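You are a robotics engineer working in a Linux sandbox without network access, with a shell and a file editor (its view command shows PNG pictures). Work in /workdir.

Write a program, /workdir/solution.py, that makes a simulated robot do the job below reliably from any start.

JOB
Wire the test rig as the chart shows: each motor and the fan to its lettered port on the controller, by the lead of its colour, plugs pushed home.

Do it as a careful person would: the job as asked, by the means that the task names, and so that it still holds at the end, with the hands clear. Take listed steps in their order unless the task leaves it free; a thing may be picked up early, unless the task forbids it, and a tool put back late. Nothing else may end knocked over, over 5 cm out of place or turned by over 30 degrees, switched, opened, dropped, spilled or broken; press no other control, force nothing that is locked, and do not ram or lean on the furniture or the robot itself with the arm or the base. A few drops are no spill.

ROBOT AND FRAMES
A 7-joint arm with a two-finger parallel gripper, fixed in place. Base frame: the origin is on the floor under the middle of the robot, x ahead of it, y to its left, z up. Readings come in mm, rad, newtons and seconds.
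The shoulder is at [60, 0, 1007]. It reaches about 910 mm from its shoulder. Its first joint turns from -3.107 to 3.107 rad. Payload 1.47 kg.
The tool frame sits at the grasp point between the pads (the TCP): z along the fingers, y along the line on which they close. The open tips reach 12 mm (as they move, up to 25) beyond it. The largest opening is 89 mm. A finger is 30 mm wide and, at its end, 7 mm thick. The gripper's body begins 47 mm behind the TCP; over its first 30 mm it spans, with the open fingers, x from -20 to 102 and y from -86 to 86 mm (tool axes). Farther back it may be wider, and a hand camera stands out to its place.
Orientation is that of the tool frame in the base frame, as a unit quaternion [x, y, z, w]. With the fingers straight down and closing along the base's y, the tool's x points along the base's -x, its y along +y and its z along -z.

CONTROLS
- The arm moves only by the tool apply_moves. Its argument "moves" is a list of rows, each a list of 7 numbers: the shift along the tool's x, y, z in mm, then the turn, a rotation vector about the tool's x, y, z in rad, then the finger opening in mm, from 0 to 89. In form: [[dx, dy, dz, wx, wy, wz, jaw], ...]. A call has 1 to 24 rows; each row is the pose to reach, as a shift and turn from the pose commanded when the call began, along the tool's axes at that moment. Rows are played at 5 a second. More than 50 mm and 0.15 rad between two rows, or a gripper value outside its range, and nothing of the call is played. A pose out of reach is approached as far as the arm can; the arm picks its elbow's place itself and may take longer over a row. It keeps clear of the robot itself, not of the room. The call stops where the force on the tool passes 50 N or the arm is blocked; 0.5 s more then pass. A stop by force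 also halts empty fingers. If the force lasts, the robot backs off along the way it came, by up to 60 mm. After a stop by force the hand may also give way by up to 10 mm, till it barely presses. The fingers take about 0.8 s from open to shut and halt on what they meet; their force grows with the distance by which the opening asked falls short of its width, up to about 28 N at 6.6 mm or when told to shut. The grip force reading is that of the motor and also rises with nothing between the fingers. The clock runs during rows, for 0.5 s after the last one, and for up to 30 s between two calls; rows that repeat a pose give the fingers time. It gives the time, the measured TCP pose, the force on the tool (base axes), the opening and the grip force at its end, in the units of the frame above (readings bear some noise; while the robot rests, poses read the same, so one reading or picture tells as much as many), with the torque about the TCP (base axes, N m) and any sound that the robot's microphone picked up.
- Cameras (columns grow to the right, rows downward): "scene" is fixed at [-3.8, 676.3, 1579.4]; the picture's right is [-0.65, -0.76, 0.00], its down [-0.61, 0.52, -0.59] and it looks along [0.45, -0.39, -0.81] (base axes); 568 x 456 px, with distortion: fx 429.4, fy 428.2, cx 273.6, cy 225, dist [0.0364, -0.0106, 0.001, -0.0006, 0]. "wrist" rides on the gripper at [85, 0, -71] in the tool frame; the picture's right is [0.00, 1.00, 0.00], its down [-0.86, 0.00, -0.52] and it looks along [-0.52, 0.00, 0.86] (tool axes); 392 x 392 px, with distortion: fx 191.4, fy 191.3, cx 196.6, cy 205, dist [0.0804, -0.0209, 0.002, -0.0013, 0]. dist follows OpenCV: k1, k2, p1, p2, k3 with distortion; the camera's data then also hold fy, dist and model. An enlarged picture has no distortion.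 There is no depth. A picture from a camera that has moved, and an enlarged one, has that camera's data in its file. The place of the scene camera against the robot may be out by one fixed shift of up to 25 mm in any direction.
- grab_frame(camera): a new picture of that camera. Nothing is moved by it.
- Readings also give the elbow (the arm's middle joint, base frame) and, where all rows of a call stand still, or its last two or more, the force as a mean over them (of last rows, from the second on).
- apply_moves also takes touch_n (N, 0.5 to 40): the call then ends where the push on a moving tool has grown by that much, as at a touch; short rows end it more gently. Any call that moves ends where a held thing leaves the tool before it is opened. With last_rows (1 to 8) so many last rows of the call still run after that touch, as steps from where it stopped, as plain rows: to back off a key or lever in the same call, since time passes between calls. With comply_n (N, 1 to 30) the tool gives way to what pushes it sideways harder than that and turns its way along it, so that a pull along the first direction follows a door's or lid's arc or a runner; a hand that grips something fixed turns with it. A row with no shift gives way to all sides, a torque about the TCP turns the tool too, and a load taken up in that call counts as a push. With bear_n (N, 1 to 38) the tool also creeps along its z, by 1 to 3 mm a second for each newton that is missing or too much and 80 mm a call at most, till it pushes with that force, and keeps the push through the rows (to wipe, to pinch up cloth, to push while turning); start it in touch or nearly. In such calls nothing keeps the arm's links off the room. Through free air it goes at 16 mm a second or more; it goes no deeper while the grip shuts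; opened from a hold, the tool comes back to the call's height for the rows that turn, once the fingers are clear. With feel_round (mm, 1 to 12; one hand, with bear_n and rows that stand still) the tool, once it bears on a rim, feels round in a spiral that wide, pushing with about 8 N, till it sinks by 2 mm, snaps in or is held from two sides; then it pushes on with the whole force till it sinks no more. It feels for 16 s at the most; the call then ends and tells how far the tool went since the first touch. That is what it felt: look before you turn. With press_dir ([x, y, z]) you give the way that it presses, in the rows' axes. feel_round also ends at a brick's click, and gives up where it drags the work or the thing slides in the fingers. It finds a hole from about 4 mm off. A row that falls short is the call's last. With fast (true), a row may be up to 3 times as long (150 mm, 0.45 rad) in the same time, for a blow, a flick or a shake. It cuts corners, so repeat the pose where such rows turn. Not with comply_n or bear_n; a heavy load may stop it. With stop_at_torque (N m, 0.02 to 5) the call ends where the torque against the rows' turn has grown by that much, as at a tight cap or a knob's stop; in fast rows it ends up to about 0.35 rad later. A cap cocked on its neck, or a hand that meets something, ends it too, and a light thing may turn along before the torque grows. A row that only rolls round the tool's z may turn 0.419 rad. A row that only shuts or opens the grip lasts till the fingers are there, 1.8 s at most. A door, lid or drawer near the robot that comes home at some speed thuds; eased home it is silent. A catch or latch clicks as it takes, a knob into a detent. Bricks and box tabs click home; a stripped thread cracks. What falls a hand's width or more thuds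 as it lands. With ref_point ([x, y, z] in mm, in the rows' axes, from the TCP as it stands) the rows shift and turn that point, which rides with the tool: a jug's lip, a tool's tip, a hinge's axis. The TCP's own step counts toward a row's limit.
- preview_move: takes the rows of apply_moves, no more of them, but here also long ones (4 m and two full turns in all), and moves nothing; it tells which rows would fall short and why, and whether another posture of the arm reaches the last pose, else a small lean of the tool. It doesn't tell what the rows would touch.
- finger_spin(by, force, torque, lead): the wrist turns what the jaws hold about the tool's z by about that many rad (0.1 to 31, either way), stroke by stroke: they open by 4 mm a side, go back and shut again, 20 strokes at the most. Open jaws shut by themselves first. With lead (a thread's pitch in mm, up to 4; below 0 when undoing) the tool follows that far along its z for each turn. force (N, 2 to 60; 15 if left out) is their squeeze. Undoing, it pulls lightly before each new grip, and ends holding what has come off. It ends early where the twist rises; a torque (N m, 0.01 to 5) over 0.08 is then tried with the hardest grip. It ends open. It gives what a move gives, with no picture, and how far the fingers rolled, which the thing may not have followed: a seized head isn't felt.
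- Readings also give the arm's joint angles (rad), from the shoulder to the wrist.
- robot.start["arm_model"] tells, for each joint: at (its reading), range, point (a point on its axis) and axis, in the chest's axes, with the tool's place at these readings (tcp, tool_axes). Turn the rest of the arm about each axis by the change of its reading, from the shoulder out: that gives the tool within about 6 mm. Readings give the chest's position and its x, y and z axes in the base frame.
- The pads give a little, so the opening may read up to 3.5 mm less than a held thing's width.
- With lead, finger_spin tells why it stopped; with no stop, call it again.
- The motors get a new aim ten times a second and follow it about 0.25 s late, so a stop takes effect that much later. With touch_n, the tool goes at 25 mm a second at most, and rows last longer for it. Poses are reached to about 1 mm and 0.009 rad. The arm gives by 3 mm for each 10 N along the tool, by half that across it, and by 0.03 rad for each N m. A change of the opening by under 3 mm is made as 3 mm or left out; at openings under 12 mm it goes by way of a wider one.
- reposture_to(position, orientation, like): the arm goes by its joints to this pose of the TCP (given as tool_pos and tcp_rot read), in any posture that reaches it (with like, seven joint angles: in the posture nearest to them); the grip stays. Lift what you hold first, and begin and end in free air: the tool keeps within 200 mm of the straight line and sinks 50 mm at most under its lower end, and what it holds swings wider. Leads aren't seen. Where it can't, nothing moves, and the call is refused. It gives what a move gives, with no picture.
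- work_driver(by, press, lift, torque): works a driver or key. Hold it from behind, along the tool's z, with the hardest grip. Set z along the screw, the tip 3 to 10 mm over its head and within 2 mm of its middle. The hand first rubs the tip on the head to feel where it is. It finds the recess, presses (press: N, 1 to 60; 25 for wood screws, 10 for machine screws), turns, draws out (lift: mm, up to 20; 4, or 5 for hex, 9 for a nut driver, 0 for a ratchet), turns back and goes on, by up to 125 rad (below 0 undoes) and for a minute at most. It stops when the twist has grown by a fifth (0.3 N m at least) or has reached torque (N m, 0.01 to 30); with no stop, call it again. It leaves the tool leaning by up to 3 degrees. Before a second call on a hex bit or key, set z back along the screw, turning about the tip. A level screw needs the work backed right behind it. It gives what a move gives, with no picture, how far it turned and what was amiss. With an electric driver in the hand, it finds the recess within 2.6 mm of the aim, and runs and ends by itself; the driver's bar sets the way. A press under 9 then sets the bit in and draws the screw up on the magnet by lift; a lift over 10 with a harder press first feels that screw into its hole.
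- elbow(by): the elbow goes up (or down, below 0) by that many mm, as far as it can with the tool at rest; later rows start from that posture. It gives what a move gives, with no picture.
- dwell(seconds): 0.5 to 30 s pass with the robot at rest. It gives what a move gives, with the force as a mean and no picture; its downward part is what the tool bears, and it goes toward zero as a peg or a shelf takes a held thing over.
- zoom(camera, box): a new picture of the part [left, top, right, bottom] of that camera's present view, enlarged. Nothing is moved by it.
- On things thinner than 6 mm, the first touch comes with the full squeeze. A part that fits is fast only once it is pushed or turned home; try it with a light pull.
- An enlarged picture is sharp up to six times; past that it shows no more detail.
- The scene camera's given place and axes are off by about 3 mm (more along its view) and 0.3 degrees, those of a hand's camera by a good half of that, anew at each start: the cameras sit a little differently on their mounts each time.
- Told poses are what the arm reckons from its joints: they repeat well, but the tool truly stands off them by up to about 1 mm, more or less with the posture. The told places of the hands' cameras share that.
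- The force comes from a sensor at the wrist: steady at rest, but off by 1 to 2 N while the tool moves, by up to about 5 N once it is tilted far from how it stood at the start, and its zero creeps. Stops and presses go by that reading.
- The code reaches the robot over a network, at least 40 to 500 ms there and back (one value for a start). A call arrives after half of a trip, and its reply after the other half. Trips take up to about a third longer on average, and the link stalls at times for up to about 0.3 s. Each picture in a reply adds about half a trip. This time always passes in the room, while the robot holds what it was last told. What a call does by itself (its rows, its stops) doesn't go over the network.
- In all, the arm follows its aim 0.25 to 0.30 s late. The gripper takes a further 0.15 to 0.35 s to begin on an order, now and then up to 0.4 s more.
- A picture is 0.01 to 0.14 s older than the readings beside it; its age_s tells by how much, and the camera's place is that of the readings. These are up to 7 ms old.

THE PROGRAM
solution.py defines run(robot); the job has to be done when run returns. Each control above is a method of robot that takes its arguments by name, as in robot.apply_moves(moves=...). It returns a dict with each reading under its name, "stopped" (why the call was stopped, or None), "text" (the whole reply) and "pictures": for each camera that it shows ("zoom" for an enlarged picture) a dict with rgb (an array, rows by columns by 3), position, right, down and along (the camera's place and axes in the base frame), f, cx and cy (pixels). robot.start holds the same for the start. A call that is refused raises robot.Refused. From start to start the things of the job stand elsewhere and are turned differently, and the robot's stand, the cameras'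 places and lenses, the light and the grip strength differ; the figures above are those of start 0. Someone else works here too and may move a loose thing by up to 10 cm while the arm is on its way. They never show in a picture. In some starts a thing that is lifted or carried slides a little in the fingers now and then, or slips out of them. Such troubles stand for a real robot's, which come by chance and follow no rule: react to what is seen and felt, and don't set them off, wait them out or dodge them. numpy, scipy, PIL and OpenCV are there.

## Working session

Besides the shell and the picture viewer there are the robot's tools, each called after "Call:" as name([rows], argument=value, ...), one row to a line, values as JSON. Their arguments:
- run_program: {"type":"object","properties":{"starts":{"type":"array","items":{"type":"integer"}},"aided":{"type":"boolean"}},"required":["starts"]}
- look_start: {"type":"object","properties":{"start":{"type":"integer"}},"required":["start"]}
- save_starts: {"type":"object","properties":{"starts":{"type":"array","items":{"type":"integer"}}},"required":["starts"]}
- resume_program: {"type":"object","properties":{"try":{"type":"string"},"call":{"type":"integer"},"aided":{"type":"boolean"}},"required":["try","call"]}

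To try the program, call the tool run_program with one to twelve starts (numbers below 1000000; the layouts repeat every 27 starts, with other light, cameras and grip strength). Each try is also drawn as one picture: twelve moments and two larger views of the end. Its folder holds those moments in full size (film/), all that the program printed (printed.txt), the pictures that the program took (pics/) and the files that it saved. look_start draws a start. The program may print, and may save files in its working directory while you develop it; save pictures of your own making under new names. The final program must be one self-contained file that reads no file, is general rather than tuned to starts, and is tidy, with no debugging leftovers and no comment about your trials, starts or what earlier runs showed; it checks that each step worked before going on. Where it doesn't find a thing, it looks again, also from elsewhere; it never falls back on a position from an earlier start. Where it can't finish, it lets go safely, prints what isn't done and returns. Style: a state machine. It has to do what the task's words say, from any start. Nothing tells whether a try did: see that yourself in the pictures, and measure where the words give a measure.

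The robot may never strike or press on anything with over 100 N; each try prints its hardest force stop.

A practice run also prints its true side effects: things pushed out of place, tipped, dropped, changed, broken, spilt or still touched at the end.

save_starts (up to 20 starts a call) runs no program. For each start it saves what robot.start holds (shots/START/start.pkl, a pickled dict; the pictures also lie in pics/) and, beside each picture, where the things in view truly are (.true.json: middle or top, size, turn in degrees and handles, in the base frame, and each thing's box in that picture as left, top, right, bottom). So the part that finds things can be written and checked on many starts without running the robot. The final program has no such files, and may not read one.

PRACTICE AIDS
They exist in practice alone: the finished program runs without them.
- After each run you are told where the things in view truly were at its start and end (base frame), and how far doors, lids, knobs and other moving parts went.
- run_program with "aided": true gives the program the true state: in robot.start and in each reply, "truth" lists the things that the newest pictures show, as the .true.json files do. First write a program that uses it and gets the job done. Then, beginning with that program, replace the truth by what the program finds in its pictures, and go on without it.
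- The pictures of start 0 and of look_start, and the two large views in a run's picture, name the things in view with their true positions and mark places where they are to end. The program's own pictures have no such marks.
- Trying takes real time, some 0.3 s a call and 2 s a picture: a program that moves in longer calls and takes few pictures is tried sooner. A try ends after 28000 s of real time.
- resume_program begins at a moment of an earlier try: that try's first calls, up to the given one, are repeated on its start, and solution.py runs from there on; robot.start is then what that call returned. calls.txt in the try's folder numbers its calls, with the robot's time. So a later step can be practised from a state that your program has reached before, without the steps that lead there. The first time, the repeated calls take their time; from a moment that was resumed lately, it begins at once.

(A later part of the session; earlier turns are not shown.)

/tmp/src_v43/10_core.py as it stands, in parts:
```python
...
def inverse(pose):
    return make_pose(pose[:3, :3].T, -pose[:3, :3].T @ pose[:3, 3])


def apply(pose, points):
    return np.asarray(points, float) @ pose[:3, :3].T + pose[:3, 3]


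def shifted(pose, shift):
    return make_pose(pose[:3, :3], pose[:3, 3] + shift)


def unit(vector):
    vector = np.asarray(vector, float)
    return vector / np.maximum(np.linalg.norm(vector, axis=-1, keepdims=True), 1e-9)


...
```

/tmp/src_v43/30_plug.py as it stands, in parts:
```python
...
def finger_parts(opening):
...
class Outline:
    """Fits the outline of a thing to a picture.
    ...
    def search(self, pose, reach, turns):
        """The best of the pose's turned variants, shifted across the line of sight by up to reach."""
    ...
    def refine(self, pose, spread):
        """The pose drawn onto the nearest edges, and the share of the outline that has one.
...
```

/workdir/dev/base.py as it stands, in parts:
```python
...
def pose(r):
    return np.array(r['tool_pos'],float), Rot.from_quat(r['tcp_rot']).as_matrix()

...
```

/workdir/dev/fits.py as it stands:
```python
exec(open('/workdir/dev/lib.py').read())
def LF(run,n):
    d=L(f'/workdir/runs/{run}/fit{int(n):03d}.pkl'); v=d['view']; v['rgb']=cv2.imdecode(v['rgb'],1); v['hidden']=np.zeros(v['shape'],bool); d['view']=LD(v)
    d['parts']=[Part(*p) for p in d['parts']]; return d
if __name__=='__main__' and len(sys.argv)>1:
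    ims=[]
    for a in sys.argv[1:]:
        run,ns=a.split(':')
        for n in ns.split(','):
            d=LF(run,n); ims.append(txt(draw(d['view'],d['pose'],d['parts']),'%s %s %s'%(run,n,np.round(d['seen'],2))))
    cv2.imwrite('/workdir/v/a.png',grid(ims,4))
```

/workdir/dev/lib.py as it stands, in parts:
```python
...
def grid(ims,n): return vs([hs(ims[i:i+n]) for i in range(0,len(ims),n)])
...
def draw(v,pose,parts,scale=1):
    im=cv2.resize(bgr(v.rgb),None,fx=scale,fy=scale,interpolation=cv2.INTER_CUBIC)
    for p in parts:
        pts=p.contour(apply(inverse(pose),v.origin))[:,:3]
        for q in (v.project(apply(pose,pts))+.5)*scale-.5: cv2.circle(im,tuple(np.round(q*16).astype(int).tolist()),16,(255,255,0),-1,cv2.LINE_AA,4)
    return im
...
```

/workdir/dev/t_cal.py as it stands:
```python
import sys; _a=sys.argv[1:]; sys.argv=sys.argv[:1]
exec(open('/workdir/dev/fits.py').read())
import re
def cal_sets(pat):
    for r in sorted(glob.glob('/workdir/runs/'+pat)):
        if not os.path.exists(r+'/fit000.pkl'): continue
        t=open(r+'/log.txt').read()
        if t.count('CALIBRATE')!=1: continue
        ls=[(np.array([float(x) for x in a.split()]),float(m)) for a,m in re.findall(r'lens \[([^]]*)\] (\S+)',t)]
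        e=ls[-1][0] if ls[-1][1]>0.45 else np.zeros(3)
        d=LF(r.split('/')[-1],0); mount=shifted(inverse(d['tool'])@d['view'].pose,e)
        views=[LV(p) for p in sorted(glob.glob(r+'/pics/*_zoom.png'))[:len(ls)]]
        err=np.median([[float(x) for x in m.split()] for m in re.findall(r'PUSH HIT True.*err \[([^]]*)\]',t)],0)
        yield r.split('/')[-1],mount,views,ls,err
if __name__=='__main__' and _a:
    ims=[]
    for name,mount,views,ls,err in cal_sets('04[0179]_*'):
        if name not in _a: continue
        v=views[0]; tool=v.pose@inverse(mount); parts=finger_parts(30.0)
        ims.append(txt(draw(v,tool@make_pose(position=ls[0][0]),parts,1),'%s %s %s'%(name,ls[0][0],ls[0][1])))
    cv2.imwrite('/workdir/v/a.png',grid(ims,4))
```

View /workdir/v/a.png

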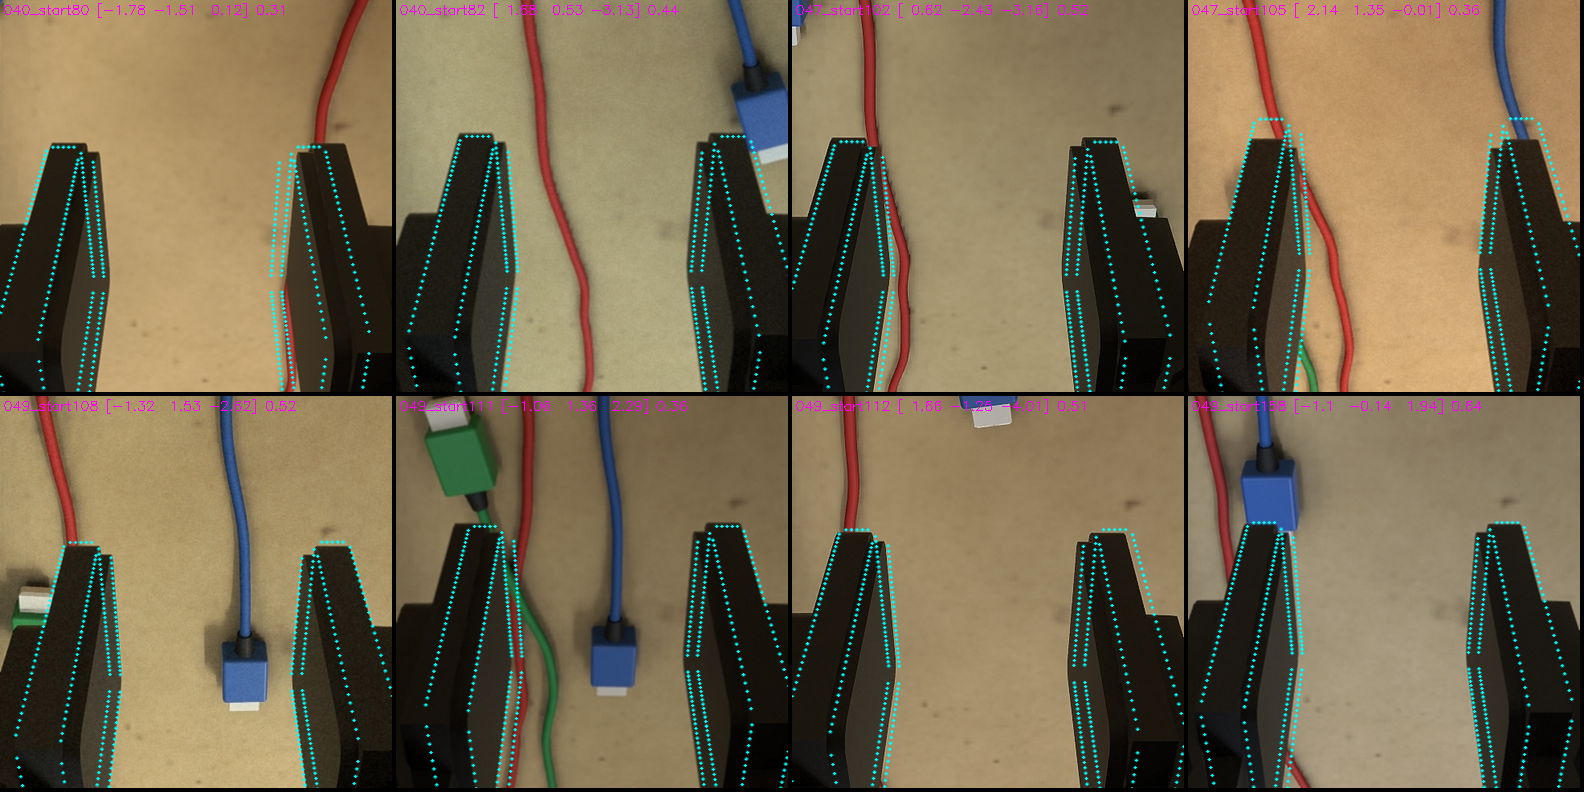

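```bash
cd /workdir; cat > /tmp/t3.py <<'EOF'
import sys; sys.argv=sys.argv[:1]
exec(open('/workdir/dev/t_cal.py').read())
ims=[]
for name,mount,views,ls,err in cal_sets('04[0179]_*'):
    out=[]
    for v in views:
        tool=v.pose@inverse(mount); o=Outline(v,finger_parts(30.0))
        sight=unit(apply(tool,[8,0,20])-v.origin)
        res=[o.refine(o.search(shifted(tool,k*sight),7,[np.zeros(3)]),(3,3,3,1e-4,1e-4,1e-4)) for k in (0,-3,3,-6,6)]
        p,m=max(res,key=lambda r:r[1])
        out.append('%s %.2f'%(np.round(apply(inverse(tool),p[:3,3]),1),m))
        if name[4:] in('start105','start82','start108','start111','start80','start102','start112','start84') and v is views[0]: ims.append(txt(draw(v,p,o.parts),name))
    print(name,'old',np.round(ls[-1][0],1),ls[-1][1],'err',np.round(err,1),'|',*out)
cv2.imwrite('/workdir/v/a.png',grid(ims,4))
EOF
time python3 /tmp/t3.py
```

```text
040_start60 old [-1.4  0.5  0.6] 0.62 err [-0.1  0.5  0. ] | [-1.3  0.5  1.7] 0.60
040_start74 old [ 1.3 -0.1 -1.4] 0.49 err [-0.1  0.4 -0.2] | [ 2.1 -0.  -1.4] 0.49
040_start75 old [-1.6  2.2  1.5] 0.55 err [-0.4  0.9  0. ] | [-1.8  2.7  1.7] 0.52
040_start76 old [-1.   0.5 -1.4] 0.58 err [ 0.2  0.2 -0.4] | [-0.3  0.4 -0.4] 0.59
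040_start78 old [-2.2 -0.9 -1.1] 0.52 err [-0.2  1.   0.6] | [-2.6 -1.1 -1.7] 0.51
040_start79 old [ 0.6  1.  -0.9] 0.47 err [0.6 1.  0.4] | [-2.4 -0.5  2.5] 0.47
040_start80 old [ 1.8 -0.5 -4.2] 0.48 err [-1.   0.9  1. ] | [ 2.9  0.4 -5. ] 0.43 [ 2.9  0.4 -5.1] 0.45
040_start81 old [ 2.  -0.  -2.6] 0.52 err [1.  0.4 0.2] | [ 2.6 -0.6 -2.8] 0.53
040_start82 old [ 1.4  0.3 -3.2] 0.44 err [0.4 0.6 2.1] | [ 1.4 -0.1 -1.9] 0.52 [ 1.4 -0.  -1.9] 0.53 [ 1.4 -0.  -2. ] 0.51
040_start83 old [-0.   1.   1.1] 0.63 err [-0.4  1.1  0.4] | [-0.2  1.8  0.7] 0.60
040_start84 old [ 2.4  1.8 -3.9] 0.5 err [-0.1  1.   0.6] | [ 3.4  1.1 -5. ] 0.51 [ 3.3  1.2 -4.8] 0.47
040_start87 old [ 0.3 -0.7 -2.1] 0.48 err [0.2 0.2 0.4] | [ 0.8 -0.9 -1.7] 0.56
041_start131 old [ 0.4 -1.  -0.4] 0.63 err [ 0.2 -0.   0. ] | [ 0.9 -1.3  0.6] 0.64
041_start85 old [ 1.2  1.2 -2.9] 0.53 err [-0.6  0.8 -0.2] | [ 0.1  2.1 -2. ] 0.53
041_start88 old [-2.9 -1.1 -2.8] 0.53 err [-0.6  0.4 -0.1] | [-1.2 -0.7 -3.8] 0.49
041_start89 old [-1.6 -1.5 -2.3] 0.55 err [0.  0.2 0.5] | [-1.5 -1.8 -1.3] 0.57
041_start90 old [ 0.1 -0.9  0.4] 0.59 err [0.4 0.  0.6] | [ 0.3 -1.3  1.3] 0.63
041_start91 old [-1.2  1.6  1.2] 0.54 err [-0.3  0.7 -0.1] | [-0.3  1.6  1.2] 0.53
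041_start92 old [ 0.3 -0.2 -1.4] 0.53 err [-0.5  0.6  0.1] | [ 0.4  0.5 -1.3] 0.58
041_start93 old [-1.5 -0.3  1.3] 0.6 err [0.2 0.4 0.2] | [-1.1 -0.2  0.3] 0.48
041_start94 old [-0.   0.9 -0.6] 0.48 err [ 0.4 -0.   0.1] | [ 0.9  0.8 -0.3] 0.57
041_start98 old [-1.7  0.5  1.4] 0.6 err [0.  0.9 0.6] | [-2.2 -0.6  0.8] 0.60
041_start99 old [-2.2  0.5 -0. ] 0.57 err [0.2 0.7 0.4] | [-2.  -0.9 -0.3] 0.58
047_start100 old [ 0.4  0.2 -2.9] 0.52 err [-0.1  0.5  0.2] | [ 1.   0.6 -4. ] 0.51
047_start101 old [-0.6  1.  -1.6] 0.58 err [0.2 0.5 0.2] | [-0.2  0.2 -1.7] 0.58
047_start102 old [ 0.6 -2.4 -3.2] 0.52 err [ 1.   0.4 -0.6] | [ 1.2 -3.2 -2.9] 0.54
047_start103 old [-0.5 -0.1  2.9] 0.62 err [ 0.4  0.6 -0.2] | [-1.5  0.2  3.5] 0.59
047_start105 old [1.6 1.4 2.2] 0.36 err [-0.2  1.6  3. ] | [ 1.1  0.9 -3.7] 0.48 [ 1.   0.9 -3.7] 0.50 [ 1.1  0.9 -3.8] 0.51
047_start106 old [ 1. -1.  1.] 0.57 err [-0.2  0.6 -0.2] | [ 1.1 -0.3  2.1] 0.60
047_start88 old [-3.  -1.1 -2.6] 0.52 err [-0.5  0.4  0.2] | [-1.2 -0.8 -3.7] 0.50
047_start91 old [-1.2  1.6  1.3] 0.52 err [-0.2  0.7 -0.5] | [-0.3  1.7  1.2] 0.53
047_start95 old [ 0.4  1.4 -2.7] 0.51 err [-0.4  0.9  0.2] | [ 0.8  2.  -3.9] 0.46
047_start96 old [-1.9 -1.1  1.4] 0.57 err [-0.2  1.   0. ] | [-1.5 -0.6  0.3] 0.53
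047_start97 old [ 0.4 -0.1  1.9] 0.56 err [0.2 1.3 0.1] | [-0.7 -0.3  2.4] 0.61
047_start99 old [-2.1  0.5 -0.1] 0.57 err [0.4 0.8 0.4] | [-1.8 -0.8 -0.5] 0.58
049_start107 old [-0.1 -2.3 -2.7] 0.52 err [-0.2  0.4  0.3] | [ 1.6 -2.3 -3.4] 0.45
049_start108 old [-1.3  1.5 -2.6] 0.52 err [-0.8  0.6  1.6] | [-1.6  1.6 -3.2] 0.53
049_start109 old [ 1.7  1.1 -0.2] 0.57 err [-0.4  0.4  0.3] | [ 3.3  1.6 -0.8] 0.52
049_start110 old [-0.4 -1.   0.2] 0.53 err [-0.4  1.  -0.2] | [-1.1 -0.4  1.1] 0.60
049_start111 old [ 2.2  0.  -2.8] 0.46 err [ 0.4  0.4 -0. ] | [ 2.6 -0.1 -1.9] 0.54 [ 2.5 -0.  -1.7] 0.53 [ 2.5 -0.  -1.8] 0.55
049_start112 old [ 1.7 -1.2 -4. ] 0.51 err [-0.2  0.7  0.2] | [ 0.7 -2.1 -3.3] 0.51
049_start113 old [-1.7  0.1  0.5] 0.56 err [-0.4  1.2 -0.2] | [-2.   0.3  0.2] 0.58
049_start114 old [ 1.4 -0.8 -2.9] 0.49 err [0.2 0.7 0.4] | [ 1.9 -0.1 -4. ] 0.41
049_start115 old [-0.8 -0.7  0.9] 0.59 err [-0.2  0.5 -0.1] | [-0.5 -0.1  1.2] 0.61
049_start116 old [ 0.4 -0.2 -3.2] 0.47 err [0.  0.9 0.4] | [ 0.2 -0.3 -3.5] 0.48
049_start117 old [ 1.6 -0.4 -3.5] 0.46 err [-0.   0.9  0.2] | [ 0.7  0.  -2.8] 0.52
049_start158 old [-1.1 -0.1  1.9] 0.64 err [0.6 0.6 0.2] | [-0.5 -0.7  1. ] 0.57
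real	0m35.260s
user	0m46.586s
sys	0m0.897s
```

View /workdir/v/a.png

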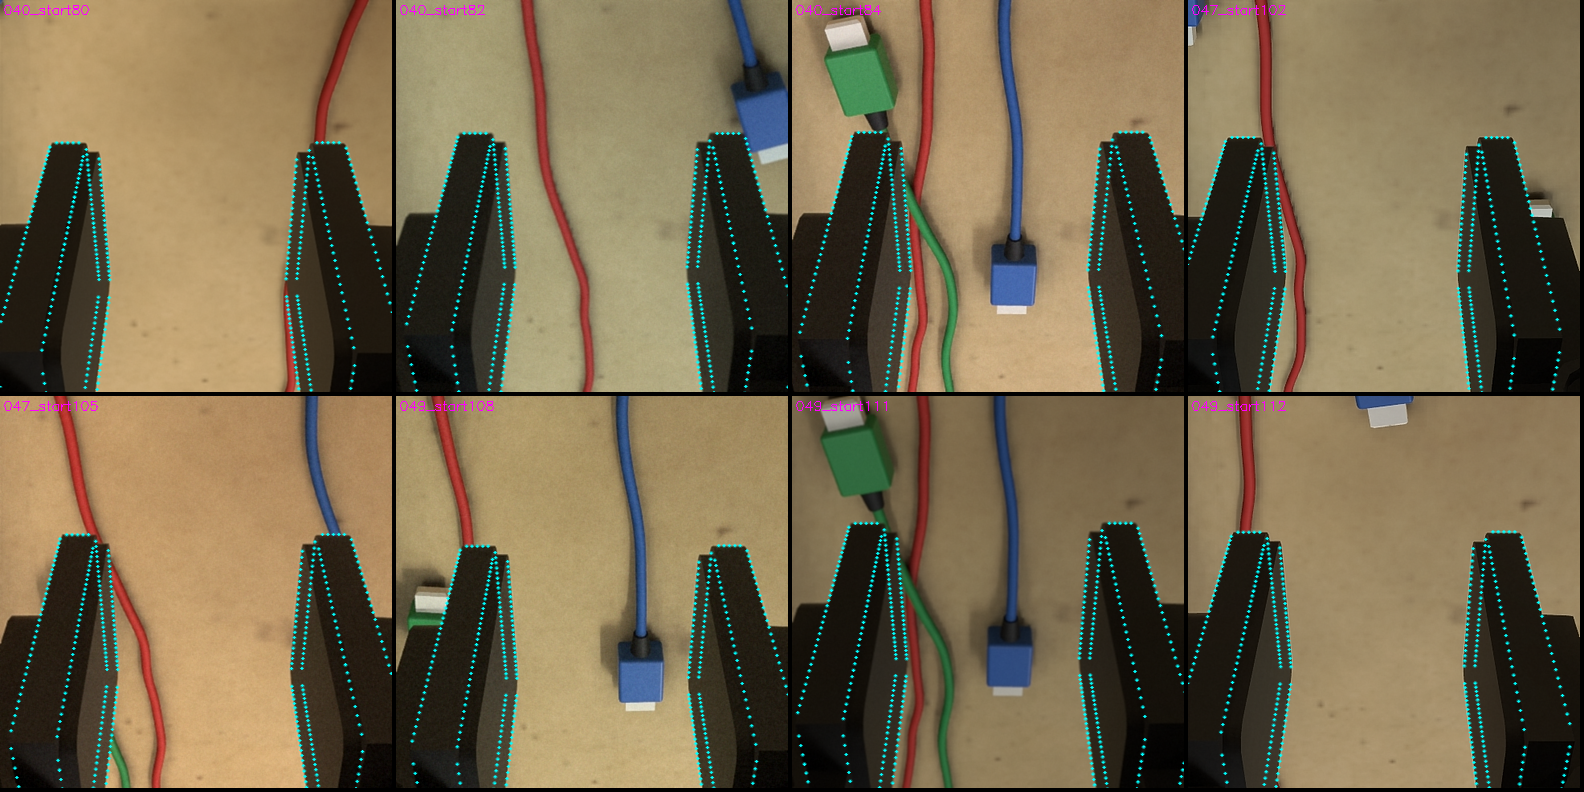

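```bash
cd /workdir && wc -l src/*.py && cat dev/build.sh && cat src/60_job.py
```

```text
  211 src/10_core.py
  151 src/20_rig.py
  159 src/30_plug.py
  133 src/35_map.py
  220 src/40_arm.py
  114 src/50_grasp.py
  758 src/60_job.py
 1746 total
#!/bin/bash
cd /workdir; cat src/*.py > solution.py
for f in "$@"; do echo >> solution.py; cat $f >> solution.py; done
python3 -c "import ast;ast.parse(open('/workdir/solution.py').read())"


# ---------------------------------------------------------------- the job

TILES = [(x - 190, x + 190, y - 135, y + 135)
         for x, y in ((380, -90), (20, -90), (-340, -90), (-340, 180), (20, 180), (380, 180))]
FACES = ((-315, -150), (-110, 110), (150, 400))
MAX_ROUNDS, MAX_DRAGS, MAX_RESEATS, MAX_SETBACKS = 30, 3, 6, 60


@dataclass
class Lead:
    """A lead: its sockets from left to right, its loose plugs as last seen, and where picks and landings were tried."""
    colour: str
    sockets: list
    lean: int = 4
    plugs: list = field(default_factory=list)
    misses: list = field(default_factory=list)
    landings: list = field(default_factory=list)
    rounds: int = 0
    rolls: int = 0
    drags: int = 0
    caught: bool = False

    @property
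    def empty(self):
        return [socket for socket in self.sockets if not socket.filled]

    @property
    def length(self):
        return LEAD_LENGTH[self.colour]

    @property
    def parts(self):
        return plug_parts(self.colour, self.sockets[0].square)


class Job:
    """The state machine. Each state is a method that returns the next state."""

    def __init__(self, robot):
        self.robot, self.arm = robot, Arm(robot)
        self.rig = self.plan = None
        self.leads = []
        self.searches = self.setbacks = 0
        self.lead = None        # the lead in work
        self.plug = None        # pose of the plug to pick
        self.held = None        # pose of the plug in the fingers, in tool axes
        self.socket = None      # where that plug is to go
        self.anchor = None      # where the lead's other end is, if that is known
        self.errand = None      # the state that follows the pick
        self.chart = None       # the chart's foot as it stood, if a lead runs up to it
        self.astray = False     # whether the chart may have been dragged from there

    @property
    def waiting(self):
        return [lead for lead in self.leads if lead.empty and lead.rounds < MAX_ROUNDS]

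    def local(self, point):
        return apply(inverse(self.rig), point)

    def heading(self, angle):
        return bearing(self.rig[:3, 0]) + angle

    # ------------------------------------------------------------ states: getting to know the bench

    def find_rig(self):
        """Find the rig in the scene picture, or by looking round, and confirm it from above."""
        arm = self.arm
        self.searches += 1
        if self.searches > 8:
            return self.finish
        if self.searches == 1:
            view = View(self.robot.grab_frame(camera="scene")["pictures"]["scene"])
        else:
            azimuth = (0, 0.8, -0.8, 0.4, -0.4, 1.3, -1.3)[self.searches - 2]
            arm.swing(make_pose(tool_rotation(azimuth, 0.5), arm.shoulder + 400 * level(azimuth) + 200 * UP))
            view = arm.glance()
        rough, _ = find_rig(view)
        arm.swing(arm.viewpoint(apply(rough, corners((-320, 400, -10, 80, 0, 0))), apply(rough, [40, 20, 500])))
        self.rig, score = find_rig(arm.glance())
        return self.calibrate if score > 0.75 else self.find_rig

    def calibrate(self):
        """Find where the wrist camera truly sits, from the fingers as seen against the bench."""
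        arm = self.arm
        for x in (100, 200, 0):
            arm.travel(arm.stance(apply(self.rig, [x, FRONT_LANE, 150]), self.heading(0)), jaw=30.0)
            view = arm.look(apply(arm.pose, corners((0, 16, -27, 27, 5, 30))))
            outline = Outline(view, finger_parts(arm.width))
            fingers, match = outline.refine(outline.search(arm.pose, 5, [np.zeros(3)]), (3, 3, 3, 1e-4, 1e-4, 1e-4))
            if match > 0.45:
                arm.lens_error += apply(inverse(arm.pose), fingers[:3, 3])
                break
        return self.read_rig

    def read_rig(self):
        """Find the sockets, pair them by their letters, and fix the place of each from close by."""
        arm, views = self.arm, []
        for left, right in FACES:
            points = apply(self.rig, corners((left, right, 0, 0, -5, 80)))
            arm.travel(arm.viewpoint(points, apply(self.rig, [(left + right) / 2, -130, 230 + 10 * self.searches])))
            views.append(arm.look(points))
        self.rig, sockets = read_rig(self.rig, views)
        sockets.sort(key=lambda socket: self.local(socket.place)[0])
        self.go_home()
        for socket in sockets:
            self.sight_socket(socket)
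        self.rig = aligned(self.rig, sockets)
        self.leads = [Lead(colour, [socket for socket in sockets if socket.colour == colour]) for colour in CHROMA]
        for lead in self.leads:
            lead.lean = max(map(self.least_lean, lead.sockets))
        self.plan = Plan(self.rig, sockets)
        return self.survey

    def survey(self):
        for tile in TILES:
            self.refresh(tile)
        for lead in self.leads:
            lead.plugs = self.plan.plugs(lead.colour)[:len(lead.empty)]
        return self.choose

    # ------------------------------------------------------------ states: wiring

    def choose(self):
        """Settle which plug is next, where it goes, and whether its lead has to be freed or laid out anew."""
        if self.astray:
            return self.push_back
        if self.arm.popped or not self.waiting:
            return self.check
        lead = self.lead = min(self.waiting, key=self.rank)
        lead.rounds += 1
        self.locate()
        grasps = [self.grasp_on(plug) for plug in lead.plugs]
        snags = self.plan.snags(lead.colour)
        if len(snags) and lead.caught and lead.drags >= MAX_DRAGS:
            lead.rounds = MAX_ROUNDS
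            return self.choose
        if len(snags) and not lead.drags:
            self.chart = self.plan.chart_foot(snags.mean(0))
        options = []
        for index, (plug, grasp) in enumerate(zip(lead.plugs, grasps)):
            if grasp is None:
                continue
            near = self.local(plug[:3, 3])
            if len(lead.empty) == 1:
                seated = next(socket for socket in lead.sockets if socket.filled)
                errand = self.unhook if near[1] > -40 else self.insert
                options.append((grasp.cost, plug, lead.empty[0], seated.place, errand))
            elif len(snags) and lead.drags < MAX_DRAGS:
                way = np.linalg.norm(snags - near, axis=1).min()
                errand = self.tug if lead.caught else self.draw_clear
                options.append((grasp.cost + way / 15, plug, lead.sockets[0], None, errand))
            elif len(lead.plugs) == 1:
                options.append((grasp.cost, plug, lead.sockets[0], None, self.hoist))
            else:
                anchor, other = lead.plugs[1 - index][:3, 3], grasps[1 - index]
                far = self.local(anchor)
                socket = lead.sockets[int(near[0] > far[0])]
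                slack = lead.length - np.sign(near[0] - far[0]) * (self.local(socket.place)[0] - far[0])
                awkward = slack > 0 and (other is None or other.cost > 6)
                if awkward or max(near[1], far[1]) > 0 or slack > 220 or lead.rolls > 1:
                    options.append((grasp.cost + 6, plug, socket, anchor, self.hoist))
                else:
                    options.append((grasp.cost + max(slack - 100, 0) / 30, plug, socket, anchor, self.insert))
        if not options:
            return self.unplug if len(lead.empty) == 1 else self.rake
        _, self.plug, self.socket, self.anchor, self.errand = min(options, key=lambda option: option[0])
        return self.pick

    def pick(self):
        """Come down on the plug, looking again on the way, and take it; start afresh if it lies otherwise than seen."""
        arm, lead = self.arm, self.lead
        grasp = self.grasp_on(self.plug)
        lead.misses.append(self.plug[:3, 3])
        self.go_home()
        arm.travel(grasp.above(90), jaw=grasp.opening)
        self.plan.fresh[:] = False
        plug = self.sight_plug(self.plug, 8)
        rolled = abs(plug[2, 1]) > 0.5
        if rolled and lead.rolls > 3 and len(lead.empty) == 1:
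            return self.unplug
        self.hover(plug, 35)
        plug = self.sight_plug(plug, 3)
        for last in (False, True):
            grasp = self.hover(plug, 17)
            self.descend(grasp, 4 if grasp.firm and plug[2, 3] < BENCH_Z + 8 else 1.5)
            expected, plug = plug, self.sight_plug(plug, 3)
            if last or abs(plug - expected)[2, :3].max() < 0.19:
                break
            arm.move(grasp.above(20))
        self.close_on(plug)
        arm.move(grasp.above(20), grasp.above(60))
        self.sight_held()
        lead.misses.pop()
        lead.rolls += rolled
        stubborn = on_side(self.held) and lead.rolls > 2 and len(lead.empty) == 1
        return self.straighten if stubborn else self.errand

    def draw_clear(self):
        """Draw the lead out from under the edge of a large thing: keep the plug low and set it down in the open."""
        arm, plug = self.arm, self.arm.pose @ self.held
        _, depth, height = self.local(plug[:3, 3])
        self.lead.drags += 1
        for lane, run in itertools.product((105, 120, 135, 150) if depth > 35 else (FRONT_LANE,), (60, 20, -20)):
            shift = run * level(bearing(plug[:3, 0])) + (lane - depth) * self.rig[:3, 1] + (6 - height) * UP
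            pose = shifted(arm.pose, shift)
            if arm.reaches(pose, 10) and clearance(self.plan, pose, hand_points(28.0)) > 8:
                arm.move(shifted(pose, 18 * UP), step=15)
                self.set_down(pose)
                self.astray = self.chart is not None
                return self.choose
        return self.hoist

    def tug(self):
        """Free a lead that is caught in the chart's corner: draw it through the gap beside the controller,
        where the rig holds the chart back."""
        arm, corner = self.arm, self.chart[0]
        side, heading = np.sign(corner[0]), heading_and_lean(arm.pose[:3, :3])[0]
        free = np.linalg.norm(self.local(arm.pose[:3, 3]) - corner)
        way = [(GAP_X, 100, 108), (GAP_X, -45, 108), (GAP_X + 25, -90, 88), (GAP_X + 40 + free, -130, 88)]
        poses = [arm.stance(apply(self.rig, (side * x, y, z)), heading) for x, y, z in way]
        self.lead.drags += 1
        self.astray = True
        if arm.move(arm.raised(arm.pose, 108), *poses, touch=35):
            arm.shift(30 * unit(poses[0][:3, 3] - arm.pose[:3, 3]))
        return self.put_down

    def push_back(self):
        """Return the chart to its place if a lead has dragged it along: push on its face, then on its side."""
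        arm, (home, line) = self.arm, self.chart
        self.astray = False
        tile = (home[0] - 210, home[0] + 210, 10, 315)
        points = apply(self.rig, corners((*tile, 0, 0)))
        for _ in range(4):
            arm.travel(arm.viewpoint(points, apply(self.rig, [home[0], -30, 450])), jaw=0.0)
            self.plan.fresh[:] = False
            self.plan.paint(arm.look(points), tile)
            corner, along = self.plan.chart_foot(home) or self.chart
            back, behind = (np.cross(UP, way) * np.sign(way[0]) for way in (along, line))
            short = (home - corner - 45 * along) @ behind
            if short > 20:
                start, stroke = corner + 45 * along + 25 * back, back * (32 + short / (back @ behind))
            elif (home - corner) @ line > 25:
                start, stroke = corner - 35 * along + 82 * back, line * (28 + (home - corner) @ line)
            else:
                break
            self.lead.caught = True
            stroke = self.rig[:3, :3] @ stroke
            pose = pinch_pose(apply(self.rig, start), self.heading(bearing(back)), 0.55, 0, 0, 0, BENCH_Z + 90)
            arm.travel(shifted(pose, -50 * pose[:3, 2]))
            if not arm.move(pose, touch=4):
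                arm.shift(stroke, touch=12)
            arm.shift(-15 * unit(stroke) - 80 * pose[:3, 2])
        self.plan.fresh[:] = False
        return self.choose

    def unhook(self):
        """Carry the plug high and to the front, in case its lead lies over a device."""
        arm = self.arm
        place = apply(self.rig, [self.local(self.socket.place)[0], FRONT_LANE - 20, 220])
        arm.travel(arm.stance(place, heading_and_lean(arm.pose[:3, :3])[0]))
        return self.insert

    def hoist(self):
        """Lift the whole lead clear of the bench and the rig by the held plug."""
        arm = self.arm
        heading = heading_and_lean(arm.pose[:3, :3])[0]
        far = self.local(arm.pose[:3, 3] if self.anchor is None else self.anchor)
        behind = self.anchor is None or max(far[1], self.local(arm.pose[:3, 3])[1]) > -15
        height = self.lead.length + (110 if behind else 60)
        near = np.array([self.local(arm.shoulder)[0], BACK_LANE if far[1] > 35 else FRONT_LANE, height])
        aims = np.linspace([far[0], near[1], height], near, 12)
        tops = (arm.stance(apply(self.rig, aim), heading) for aim in aims[1:])
        top = min(tops, key=lambda pose: arm.excess(pose, 15))
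        start = arm.raised(arm.pose, SAFE_HEIGHT)
        stages = [arm.stance(point, heading) for point in np.linspace(start[:3, 3], top[:3, 3], 6)[1:]]
        arm.move(start, *stages[:3], step=35)
        arm.glide(*stages[3:])
        return self.lay

    def lay(self):
        """Land the hanging plug on a clear spot, flat and with the lead untwisted.

        It comes down so slowly that the bench stops its swing at the lowest point. Pushing it onto the
        bench would kink the lead, so it stays higher if it is not clear how the upper plug is held."""
        arm, lead = self.arm, self.lead
        spots = [(cost + 2 * sum(np.linalg.norm(spot[:3, 3] - old) < 60 for old in lead.landings), spot, socket, side)
                 for socket, side in zip(lead.sockets, (1, -1)) for cost, spot in self.spots(socket.place, side, 55)]
        _, spot, self.socket, side = min(spots, key=lambda option: option[0])
        lead.landings.append(spot[:3, 3])
        self.anchor = spot[:3, 3]
        arm.glide(arm.raised(self.landing(spot, 18), arm.pose[2, 3] - BENCH_Z))
        try:
            self.sight_held()
            height = 18
        except Setback:
            height = 55
        arm.glide(self.landing(spot, height))
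        arm.shift(-26 * UP, step=0.3)
        arm.shift(-70 * (spot[:3, 0] + UP), step=10)
        lead.plugs, lead.rolls = [spot], 0
        return self.pay_out

    def pay_out(self):
        """Lay the lead along the front of the rig, its tail turned so that the slack falls away from the devices."""
< truncated lines 320-506 >
...pace round them, and lie near the given point or leave the lead a little slack."""
        places = np.array(list(itertools.product(range(-440, 431, 10), range(-130, -69, 10), [6])))
        span = side * (places[:, 0] - self.local(anchor)[0])
        slack = self.lead.length - span
        if near is None:
            costs = np.maximum((slack - 110) / 60, (110 - slack) / 8)
        else:
            costs = abs(places[:, 0] - self.local(near)[0]) / 60 + np.maximum(50 - slack, 0) / 8
            costs += np.maximum(100 - span, 0) / 8
            costs[abs(span) > self.lead.length - 25] = np.inf
        room = self.plan.sample(self.plan.room(self.lead.colour), places)
        costs += abs(places[:, 1] - FRONT_LANE) / 20 + np.maximum(space - room, 0) * 9 / space
        heading = self.heading(0 if side > 0 else np.pi)
        spots = [(costs[index], make_pose(turn(UP * heading), apply(self.rig, places[index])))
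                 for index in np.argsort(costs) if costs[index] < np.inf]
        return [(cost, spot) for cost, spot in spots
                if self.arm.reaches(make_pose(tool_rotation(heading, 0.12), spot[:3, 3] + 22 * UP), 15)]

    def landing(self, spot, height):
        """Tool pose at which the far plug hangs this high over the spot, turned so that it will fall flat."""
        arm, options = self.arm, []
        for heading in np.radians(np.arange(0, 360, 10)):
            pose = arm.pose
            for _ in range(3):
                reach, facing = hanging(pose[:3, :3] @ self.held[:3, :3], self.lead.length)
                pose = arm.stance(apply(spot, [14, 0, height]) - reach - pose[:3, :3] @ self.held[:3, 3], heading)
            flat = facing @ spot[:3, 0]
            flat = abs(flat) if on_side(self.held) else -flat * np.sign(self.held[2, 2])
            options.append((arm.excess(pose, 10) - flat, pose))
        return min(options, key=lambda option: option[0])[1]

    def flexing(self, side):
        """Tool poses that hold the lead nearly taut toward one side, bent either way behind the plug, and that way."""
        plug, way = self.arm.pose @ self.held, self.rig[:3, :3] @ unit([side, -0.2, 0])
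        boot = self.anchor + self.rig[:3, :3] @ [0, -33, 20] + way * (self.lead.length - 70)
        spins = (turn(UP * (bearing(way) + bend - bearing(plug[:3, 0]))) @ plug[:3, :3] for bend in (0.7, -0.7))
        return [make_pose(spin, boot + 20 * spin[:, 0]) @ inverse(self.held) for spin in spins], way

    def resting_place(self):
        """Tool pose that sets the held plug on the bench close by, with its nose away from the lead.

        A plug that is held by its faces is tipped over, each time the other way where there is room for that."""
        arm, lead, hand = self.arm, self.lead, hand_points(28.0)
        side, here = -1 if self.socket is lead.sockets[0] else 1, arm.pose[:3, 3]
        spots = self.spots(here if self.anchor is None else self.anchor, side, 30, here + 40 * side * self.rig[:3, 0])
        tip = -0.82 * side * (-1) ** lead.rolls
        tips = ((0, tip), (10, -tip), (20, 0)) if on_side(self.held) else ((0, 0),)
        options = [(cost + handicap + 3 * abs(swing), spot @ make_pose(turn(swing * UP)), roll)
                   for cost, spot in spots for handicap, roll in tips for swing in (0, -0.5, 0.5, -0.8, 0.8, -1.1, 1.1)]
        flips = [make_pose(turn([angle, 0, 0])) @ inverse(self.held) for angle in np.arange(4) * np.pi / 2]
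        upright = min(flips, key=lambda flip: flip[2, 2])
        for _, spot, roll in sorted(options, key=lambda option: option[0]):
            pose = spot @ make_pose(turn([roll, 0, 0]), 3 * on_side(self.held) * UP) @ upright
            pose = shifted(pose, UP * max(0, BENCH_Z + 1 - apply(pose, hand)[:, 2].min()))
            regrip = make_pose(tool_rotation(bearing(spot[:3, 0])), pose[:3, 3])
            stages = (pose, shifted(pose, -30 * pose[:3, 2]), regrip)
            if all(arm.reaches(stage, 10) for stage in stages) and clearance(self.plan, pose, hand) > 8:
                return pose
        raise Setback("there is no place to put the plug")

    def entry(self, gap):
        """Tool pose that holds the plug in line with its socket, gap mm short of home."""
        plug = make_pose(turn(UP * self.heading(np.pi / 2)), self.socket.place - (12 + gap) * self.rig[:3, 1])
        poses = [plug @ make_pose(turn([angle, 0, 0])) @ inverse(self.held) for angle in (0, np.pi)]
        return min(poses, key=lambda pose: pose[2, 2])

    def insertable(self):
        """Whether the plug sits well enough in the fingers, and the hand has room to push it home."""
        pose = self.entry(0)
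        hand = self.local(apply(pose, hand_points(26.0))) - self.local(self.socket.place) * (0, 1, 0)
        return (self.held[2, 3] < 27 and abs(self.held[2, 1]) < 0.14 and pose[2, 2] < -0.9 and self.arm.reaches(pose, 8)
                and box_distance(hand, self.plan.fixtures()).min() > 1)

    # ------------------------------------------------------------ looking

    def go_home(self):
        """Bring the empty hand over the front of the bench, with the elbow up."""
        place = apply(self.rig, [self.local(self.arm.shoulder)[0], FRONT_LANE + 30, SWING_HEIGHT])
        self.arm.swing(self.arm.stance(place, self.heading(np.pi / 2)))

    def refresh(self, tile):
        """Paint a tile of the plan anew, unless nothing was touched since it was last seen."""
        if self.plan.fresh[self.plan.cells(tile)].mean() < 0.9:
            points = apply(self.rig, corners((*tile, 0, 0)))
            eye = apply(self.rig, [np.mean(tile[:2]), 0.6 * np.mean(tile[2:]), 400])
            self.arm.swing(self.arm.viewpoint(points, eye))
            self.plan.paint(self.arm.look(points), tile)

    def locate(self):
        """Find the loose plugs of the lead in work, looking first where they were last."""
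        lead = self.lead
        places = np.array([self.local(plug[:3, 3]) for plug in lead.plugs] or [np.zeros(3)])
        if len(lead.empty) == 2:
            for tile in TILES if places[:, 1].max() > 35 else TILES[:3]:
                self.refresh(tile)
        for tile in sorted(TILES, key=lambda tile: box_distance(places, [(*tile, -999, 999)]).min()):
            if len(self.plan.plugs(lead.colour)) < len(lead.empty):
                self.refresh(tile)
        lead.plugs = self.plan.plugs(lead.colour)[:len(lead.empty)]

    def sight_plug(self, plug, doubt):
        """Look closely at a loose plug within doubt mm of this pose; it may lie on its side or on other leads."""
        lifts = (0, 8, 18) if doubt > 5 else (0,)
        extent = apply(plug, corners((-18 - doubt, 22 + doubt, -9 - doubt, 9 + doubt, 0, 0)))
        view = self.arm.look(np.vstack([extent, extent + lifts[-1] * UP]))
        mask = view.outline_boxes(self.rig, np.add(self.plan.fixtures(), (-1, 1, -1, 1, 0, 1)))
        body = view.outline(apply(plug, self.lead.parts[0].vertices))
        if np.sum(body & mask) > 0.5 * np.sum(body):
            return plug
        guesses = []
        for rolls, handicap in (((0, 90), 0), ((30, -30, 60, -60), 0.1)):
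            for lift, roll in itertools.product(lifts[:2 if handicap else 3], np.radians(rolls)):
                guess = plug @ make_pose(turn([roll, 0, 0]))
                rise = lift + half_height(guess) - half_height(plug)
                guesses.append((shifted(guess, rise * UP), handicap + lift / 200))
        pose = Outline(view, self.lead.parts, mask=mask).find_plug(
            guesses, doubt, ((2, 15), (1, 21), (0, 12)), (2, 2, 2, 0.1, 0.1, 0.1))
        if pose is None:
            raise Setback("the plug is not where it was")
        return pose

    def sight_held(self):
        """Look at the plug between the fingers and note how it sits there; it may have slid or pivoted."""
        arm = self.arm
        view = arm.look(apply(arm.pose @ self.held, corners((-17, 24, -10, 10, 0, 0))))
        across = 2 if on_side(self.held) else 1
        front, flank = apply(inverse(self.held), [16, 0, TIP])[0] + 1, (4.5 if across == 2 else 7.5)
        pads = [np.r_[-40, front, np.roll([*span, -20, 20], 2 * across - 2)] for span in ((-20, -flank), (flank, 20))]
        pivots = np.radians((0, -12, 12, -24, 24, -38, 38, -52, 52) if self.held[0, 0] > 0 else (0,))
        guesses = [(arm.pose @ self.held @ make_pose(turn(pivot * np.eye(3)[across])),
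                    0.05 * bool(pivot) + abs(pivot) / 12) for pivot in pivots]
        pose = Outline(view, self.lead.parts, pads).find_plug(
            guesses, 8, ((across, 6), (0, 12), (3 - across, 3)), (1, 1, 1, 0.1, 0.1, 0.05))
        if pose is None:
            raise Setback("the plug does not show between the fingers")
        self.held = inverse(arm.pose) @ pose

    def face(self, socket, side):
        """Look down at a socket from the front, side mm to its right; more steeply if it is near the robot."""
        arm = self.arm
        for pitch, back, height in ((22, 80, 150), (17, 70, 160), (14, 70, 180), (12, 70, 210)):
            rotation = tool_rotation(self.heading(np.pi / 2), np.radians(pitch))
            eye = socket.place + self.rig[:3, :3] @ [side, -back, height]
            pose = make_pose(rotation, eye - rotation @ arm.mount[:3, 3])
            if arm.reaches(pose, 20):
                break
        near = abs(self.local(arm.pose[:3, 3]) - self.local(pose[:3, 3]))[1:].max() < 15
        (arm.move if near else arm.travel)(pose)
        return arm.look(socket.place + corners((-20, 20, -34, 12, 0, 0)) @ self.rig[:3, :3].T)

    def sight_socket(self, socket):
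        """Fix the socket's place by two looks."""
        lines = [(UP[None] / 0.6, [(BENCH_Z + SOCKET_HEIGHT) / 0.6])]
        for side in (-30, 30):
            view = self.face(socket, side)
            spot, score = match_socket(view, self.rig, socket, (6, 9))
            if score < 0.55:
                raise Setback("the socket does not show")
            across = linalg.null_space(unit(spot - view.origin)[None]).T / 0.2
            lines.append((across, across @ spot))
        socket.place = np.linalg.lstsq(*map(np.concatenate, zip(*lines)), rcond=None)[0]

    def sight_seated(self, socket):
        """Pose of the plug in a socket, or None."""
        guess = make_pose(turn(UP * self.heading(np.pi / 2)), socket.place - 14.5 * self.rig[:3, 1])
        for side in (0, 30, -30):
            outline = Outline(self.face(socket, side), self.lead.parts[:1], [(-22, -12, -4, 4, -4, 4)])
            pose = outline.find_plug([(guess, 0)], 4, ((2, 6),), (1, 0.7, 0.7, 0.02, 0.02, 0.03))
            if pose is not None:
                return pose
        return None

    def confirm(self, socket):
        """Note whether the socket holds its plug and whether that is home; gives the state that follows.

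        The pull of its lead can cock a latched plug a little, which is let pass if reseating does not mend it."""
        socket.filled = True
        plug = self.sight_seated(socket)
        socket.filled = plug is not None
        leeway = 1.5 if socket.reseats < 2 else 2.3
        socket.home = socket.filled and (socket.place - plug[:3, 3]) @ self.rig[:3, 1] < 12 + leeway
        if socket.filled and not socket.home and socket.reseats < MAX_RESEATS and self.lead.rounds < MAX_ROUNDS:
            socket.reseats += 1
            return self.unplug
        return self.choose

    # ------------------------------------------------------------ feeling

    def hover(self, plug, height):
        """Bring the open fingers this high over the best grasp on the plug, and give that grasp."""
        grasp = plug_grasp(self.arm, self.plan, plug, self.plan.clutter(self.lead.colour), self.lead.lean)
        if grasp is None:
            raise Setback("there is no room for the fingers")
        self.arm.move(grasp.above(max(height, 30)), grasp.above(height), jaw=grasp.opening)
        return grasp

    def descend(self, grasp, depth):
        """Lower the fingers round a plug until they touch the bench, or to this depth under the grasp."""
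        arm = self.arm
        if arm.move(grasp.above(3), touch=5) or arm.move(shifted(grasp.pose, -depth * UP), step=1, touch=4):
            if arm.pose[2, 3] > grasp.pose[2, 3] + 6:
                raise Setback("the fingers met something")
            arm.shift(0.6 * UP)

    def close_on(self, plug):
        """Shut the fingers on the plug, and on nothing else."""
        arm = self.arm
        arm.move(jaw=0.0)
        held = inverse(arm.pose) @ plug
        if not (8 if on_side(held) else 14) < arm.width < abs(held[1, 1:3]) @ (18, 12) + 2.5:
            raise Setback("the fingers did not close on the plug alone")
        held[1, 3] = 0
        self.held = held

    def set_down(self, pose):
        """Lower the held plug to the bench at this tool pose, let go of it, and go up."""
        arm = self.arm
        if arm.move(pose, touch=4):
            arm.shift(1.5 * UP)
        arm.move(jaw=28.0)
        self.lead.plugs.append(pose @ self.held)
        self.held = None
        arm.shift(-30 * pose[:3, 2], step=15)
        arm.move(arm.stance(arm.raised(arm.pose, SAFE_HEIGHT)[:3, 3], heading_and_lean(pose[:3, :3])[0]))

    def push(self, aim):
        """Push the plug in until it snaps, giving way sideways and feeling round once if it meets the rim.

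        Backs off if it does not go in. Tells whether the plug is left in the socket."""
        arm, axes, into = self.arm, self.rig[:3, :3], self.rig[:3, 1]
        arm.move(shifted(self.entry(13), aim * UP), step=15)
        idle, felt = arm.force, False
        arm.shift(9 * into, step=3)
        for steps_left in reversed(range(16)):
            if "snap" in arm.reply["text"]:
                return True
            short = (self.entry(0) - arm.measured)[:3, 3] @ into
            load = (arm.force - idle) @ axes
            blocked = short > 7.6 or (short > 5.8 and load[1] < -12)
            if (blocked and felt) or load[1] < -21 or short < -3 or not steps_left:
                break
            if blocked:
                self.feel_round()
                felt = True
            else:
                arm.shift(2.5 * into + axes @ np.clip(load * (0.2, 0, 0.2), -1, 1))
        arm.move(shifted(arm.measured, (short - 15) * into), step=4)
        return (self.entry(0) - arm.measured)[:3, 3] @ into < 9

    def feel_round(self):
        """Feel round for the socket's mouth, then square the plug up again about its nose."""
        arm, nose, home = self.arm, apply(self.held, [19, 0, 0]), self.entry(0)
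        arm.feel_in(self.rig[:3, 1])
        if "snap" not in arm.reply["text"]:
            arm.move(shifted(home, apply(arm.measured, nose) - apply(home, nose)))


def run(robot):
    job = Job(robot)
    state = job.find_rig
    while state:
        try:
            state = state()
        except (Setback, robot.Refused, *MISFITS):
            job.setbacks += 1
            state = job.let_go if state in (job.recover, job.put_down) else job.recover
```

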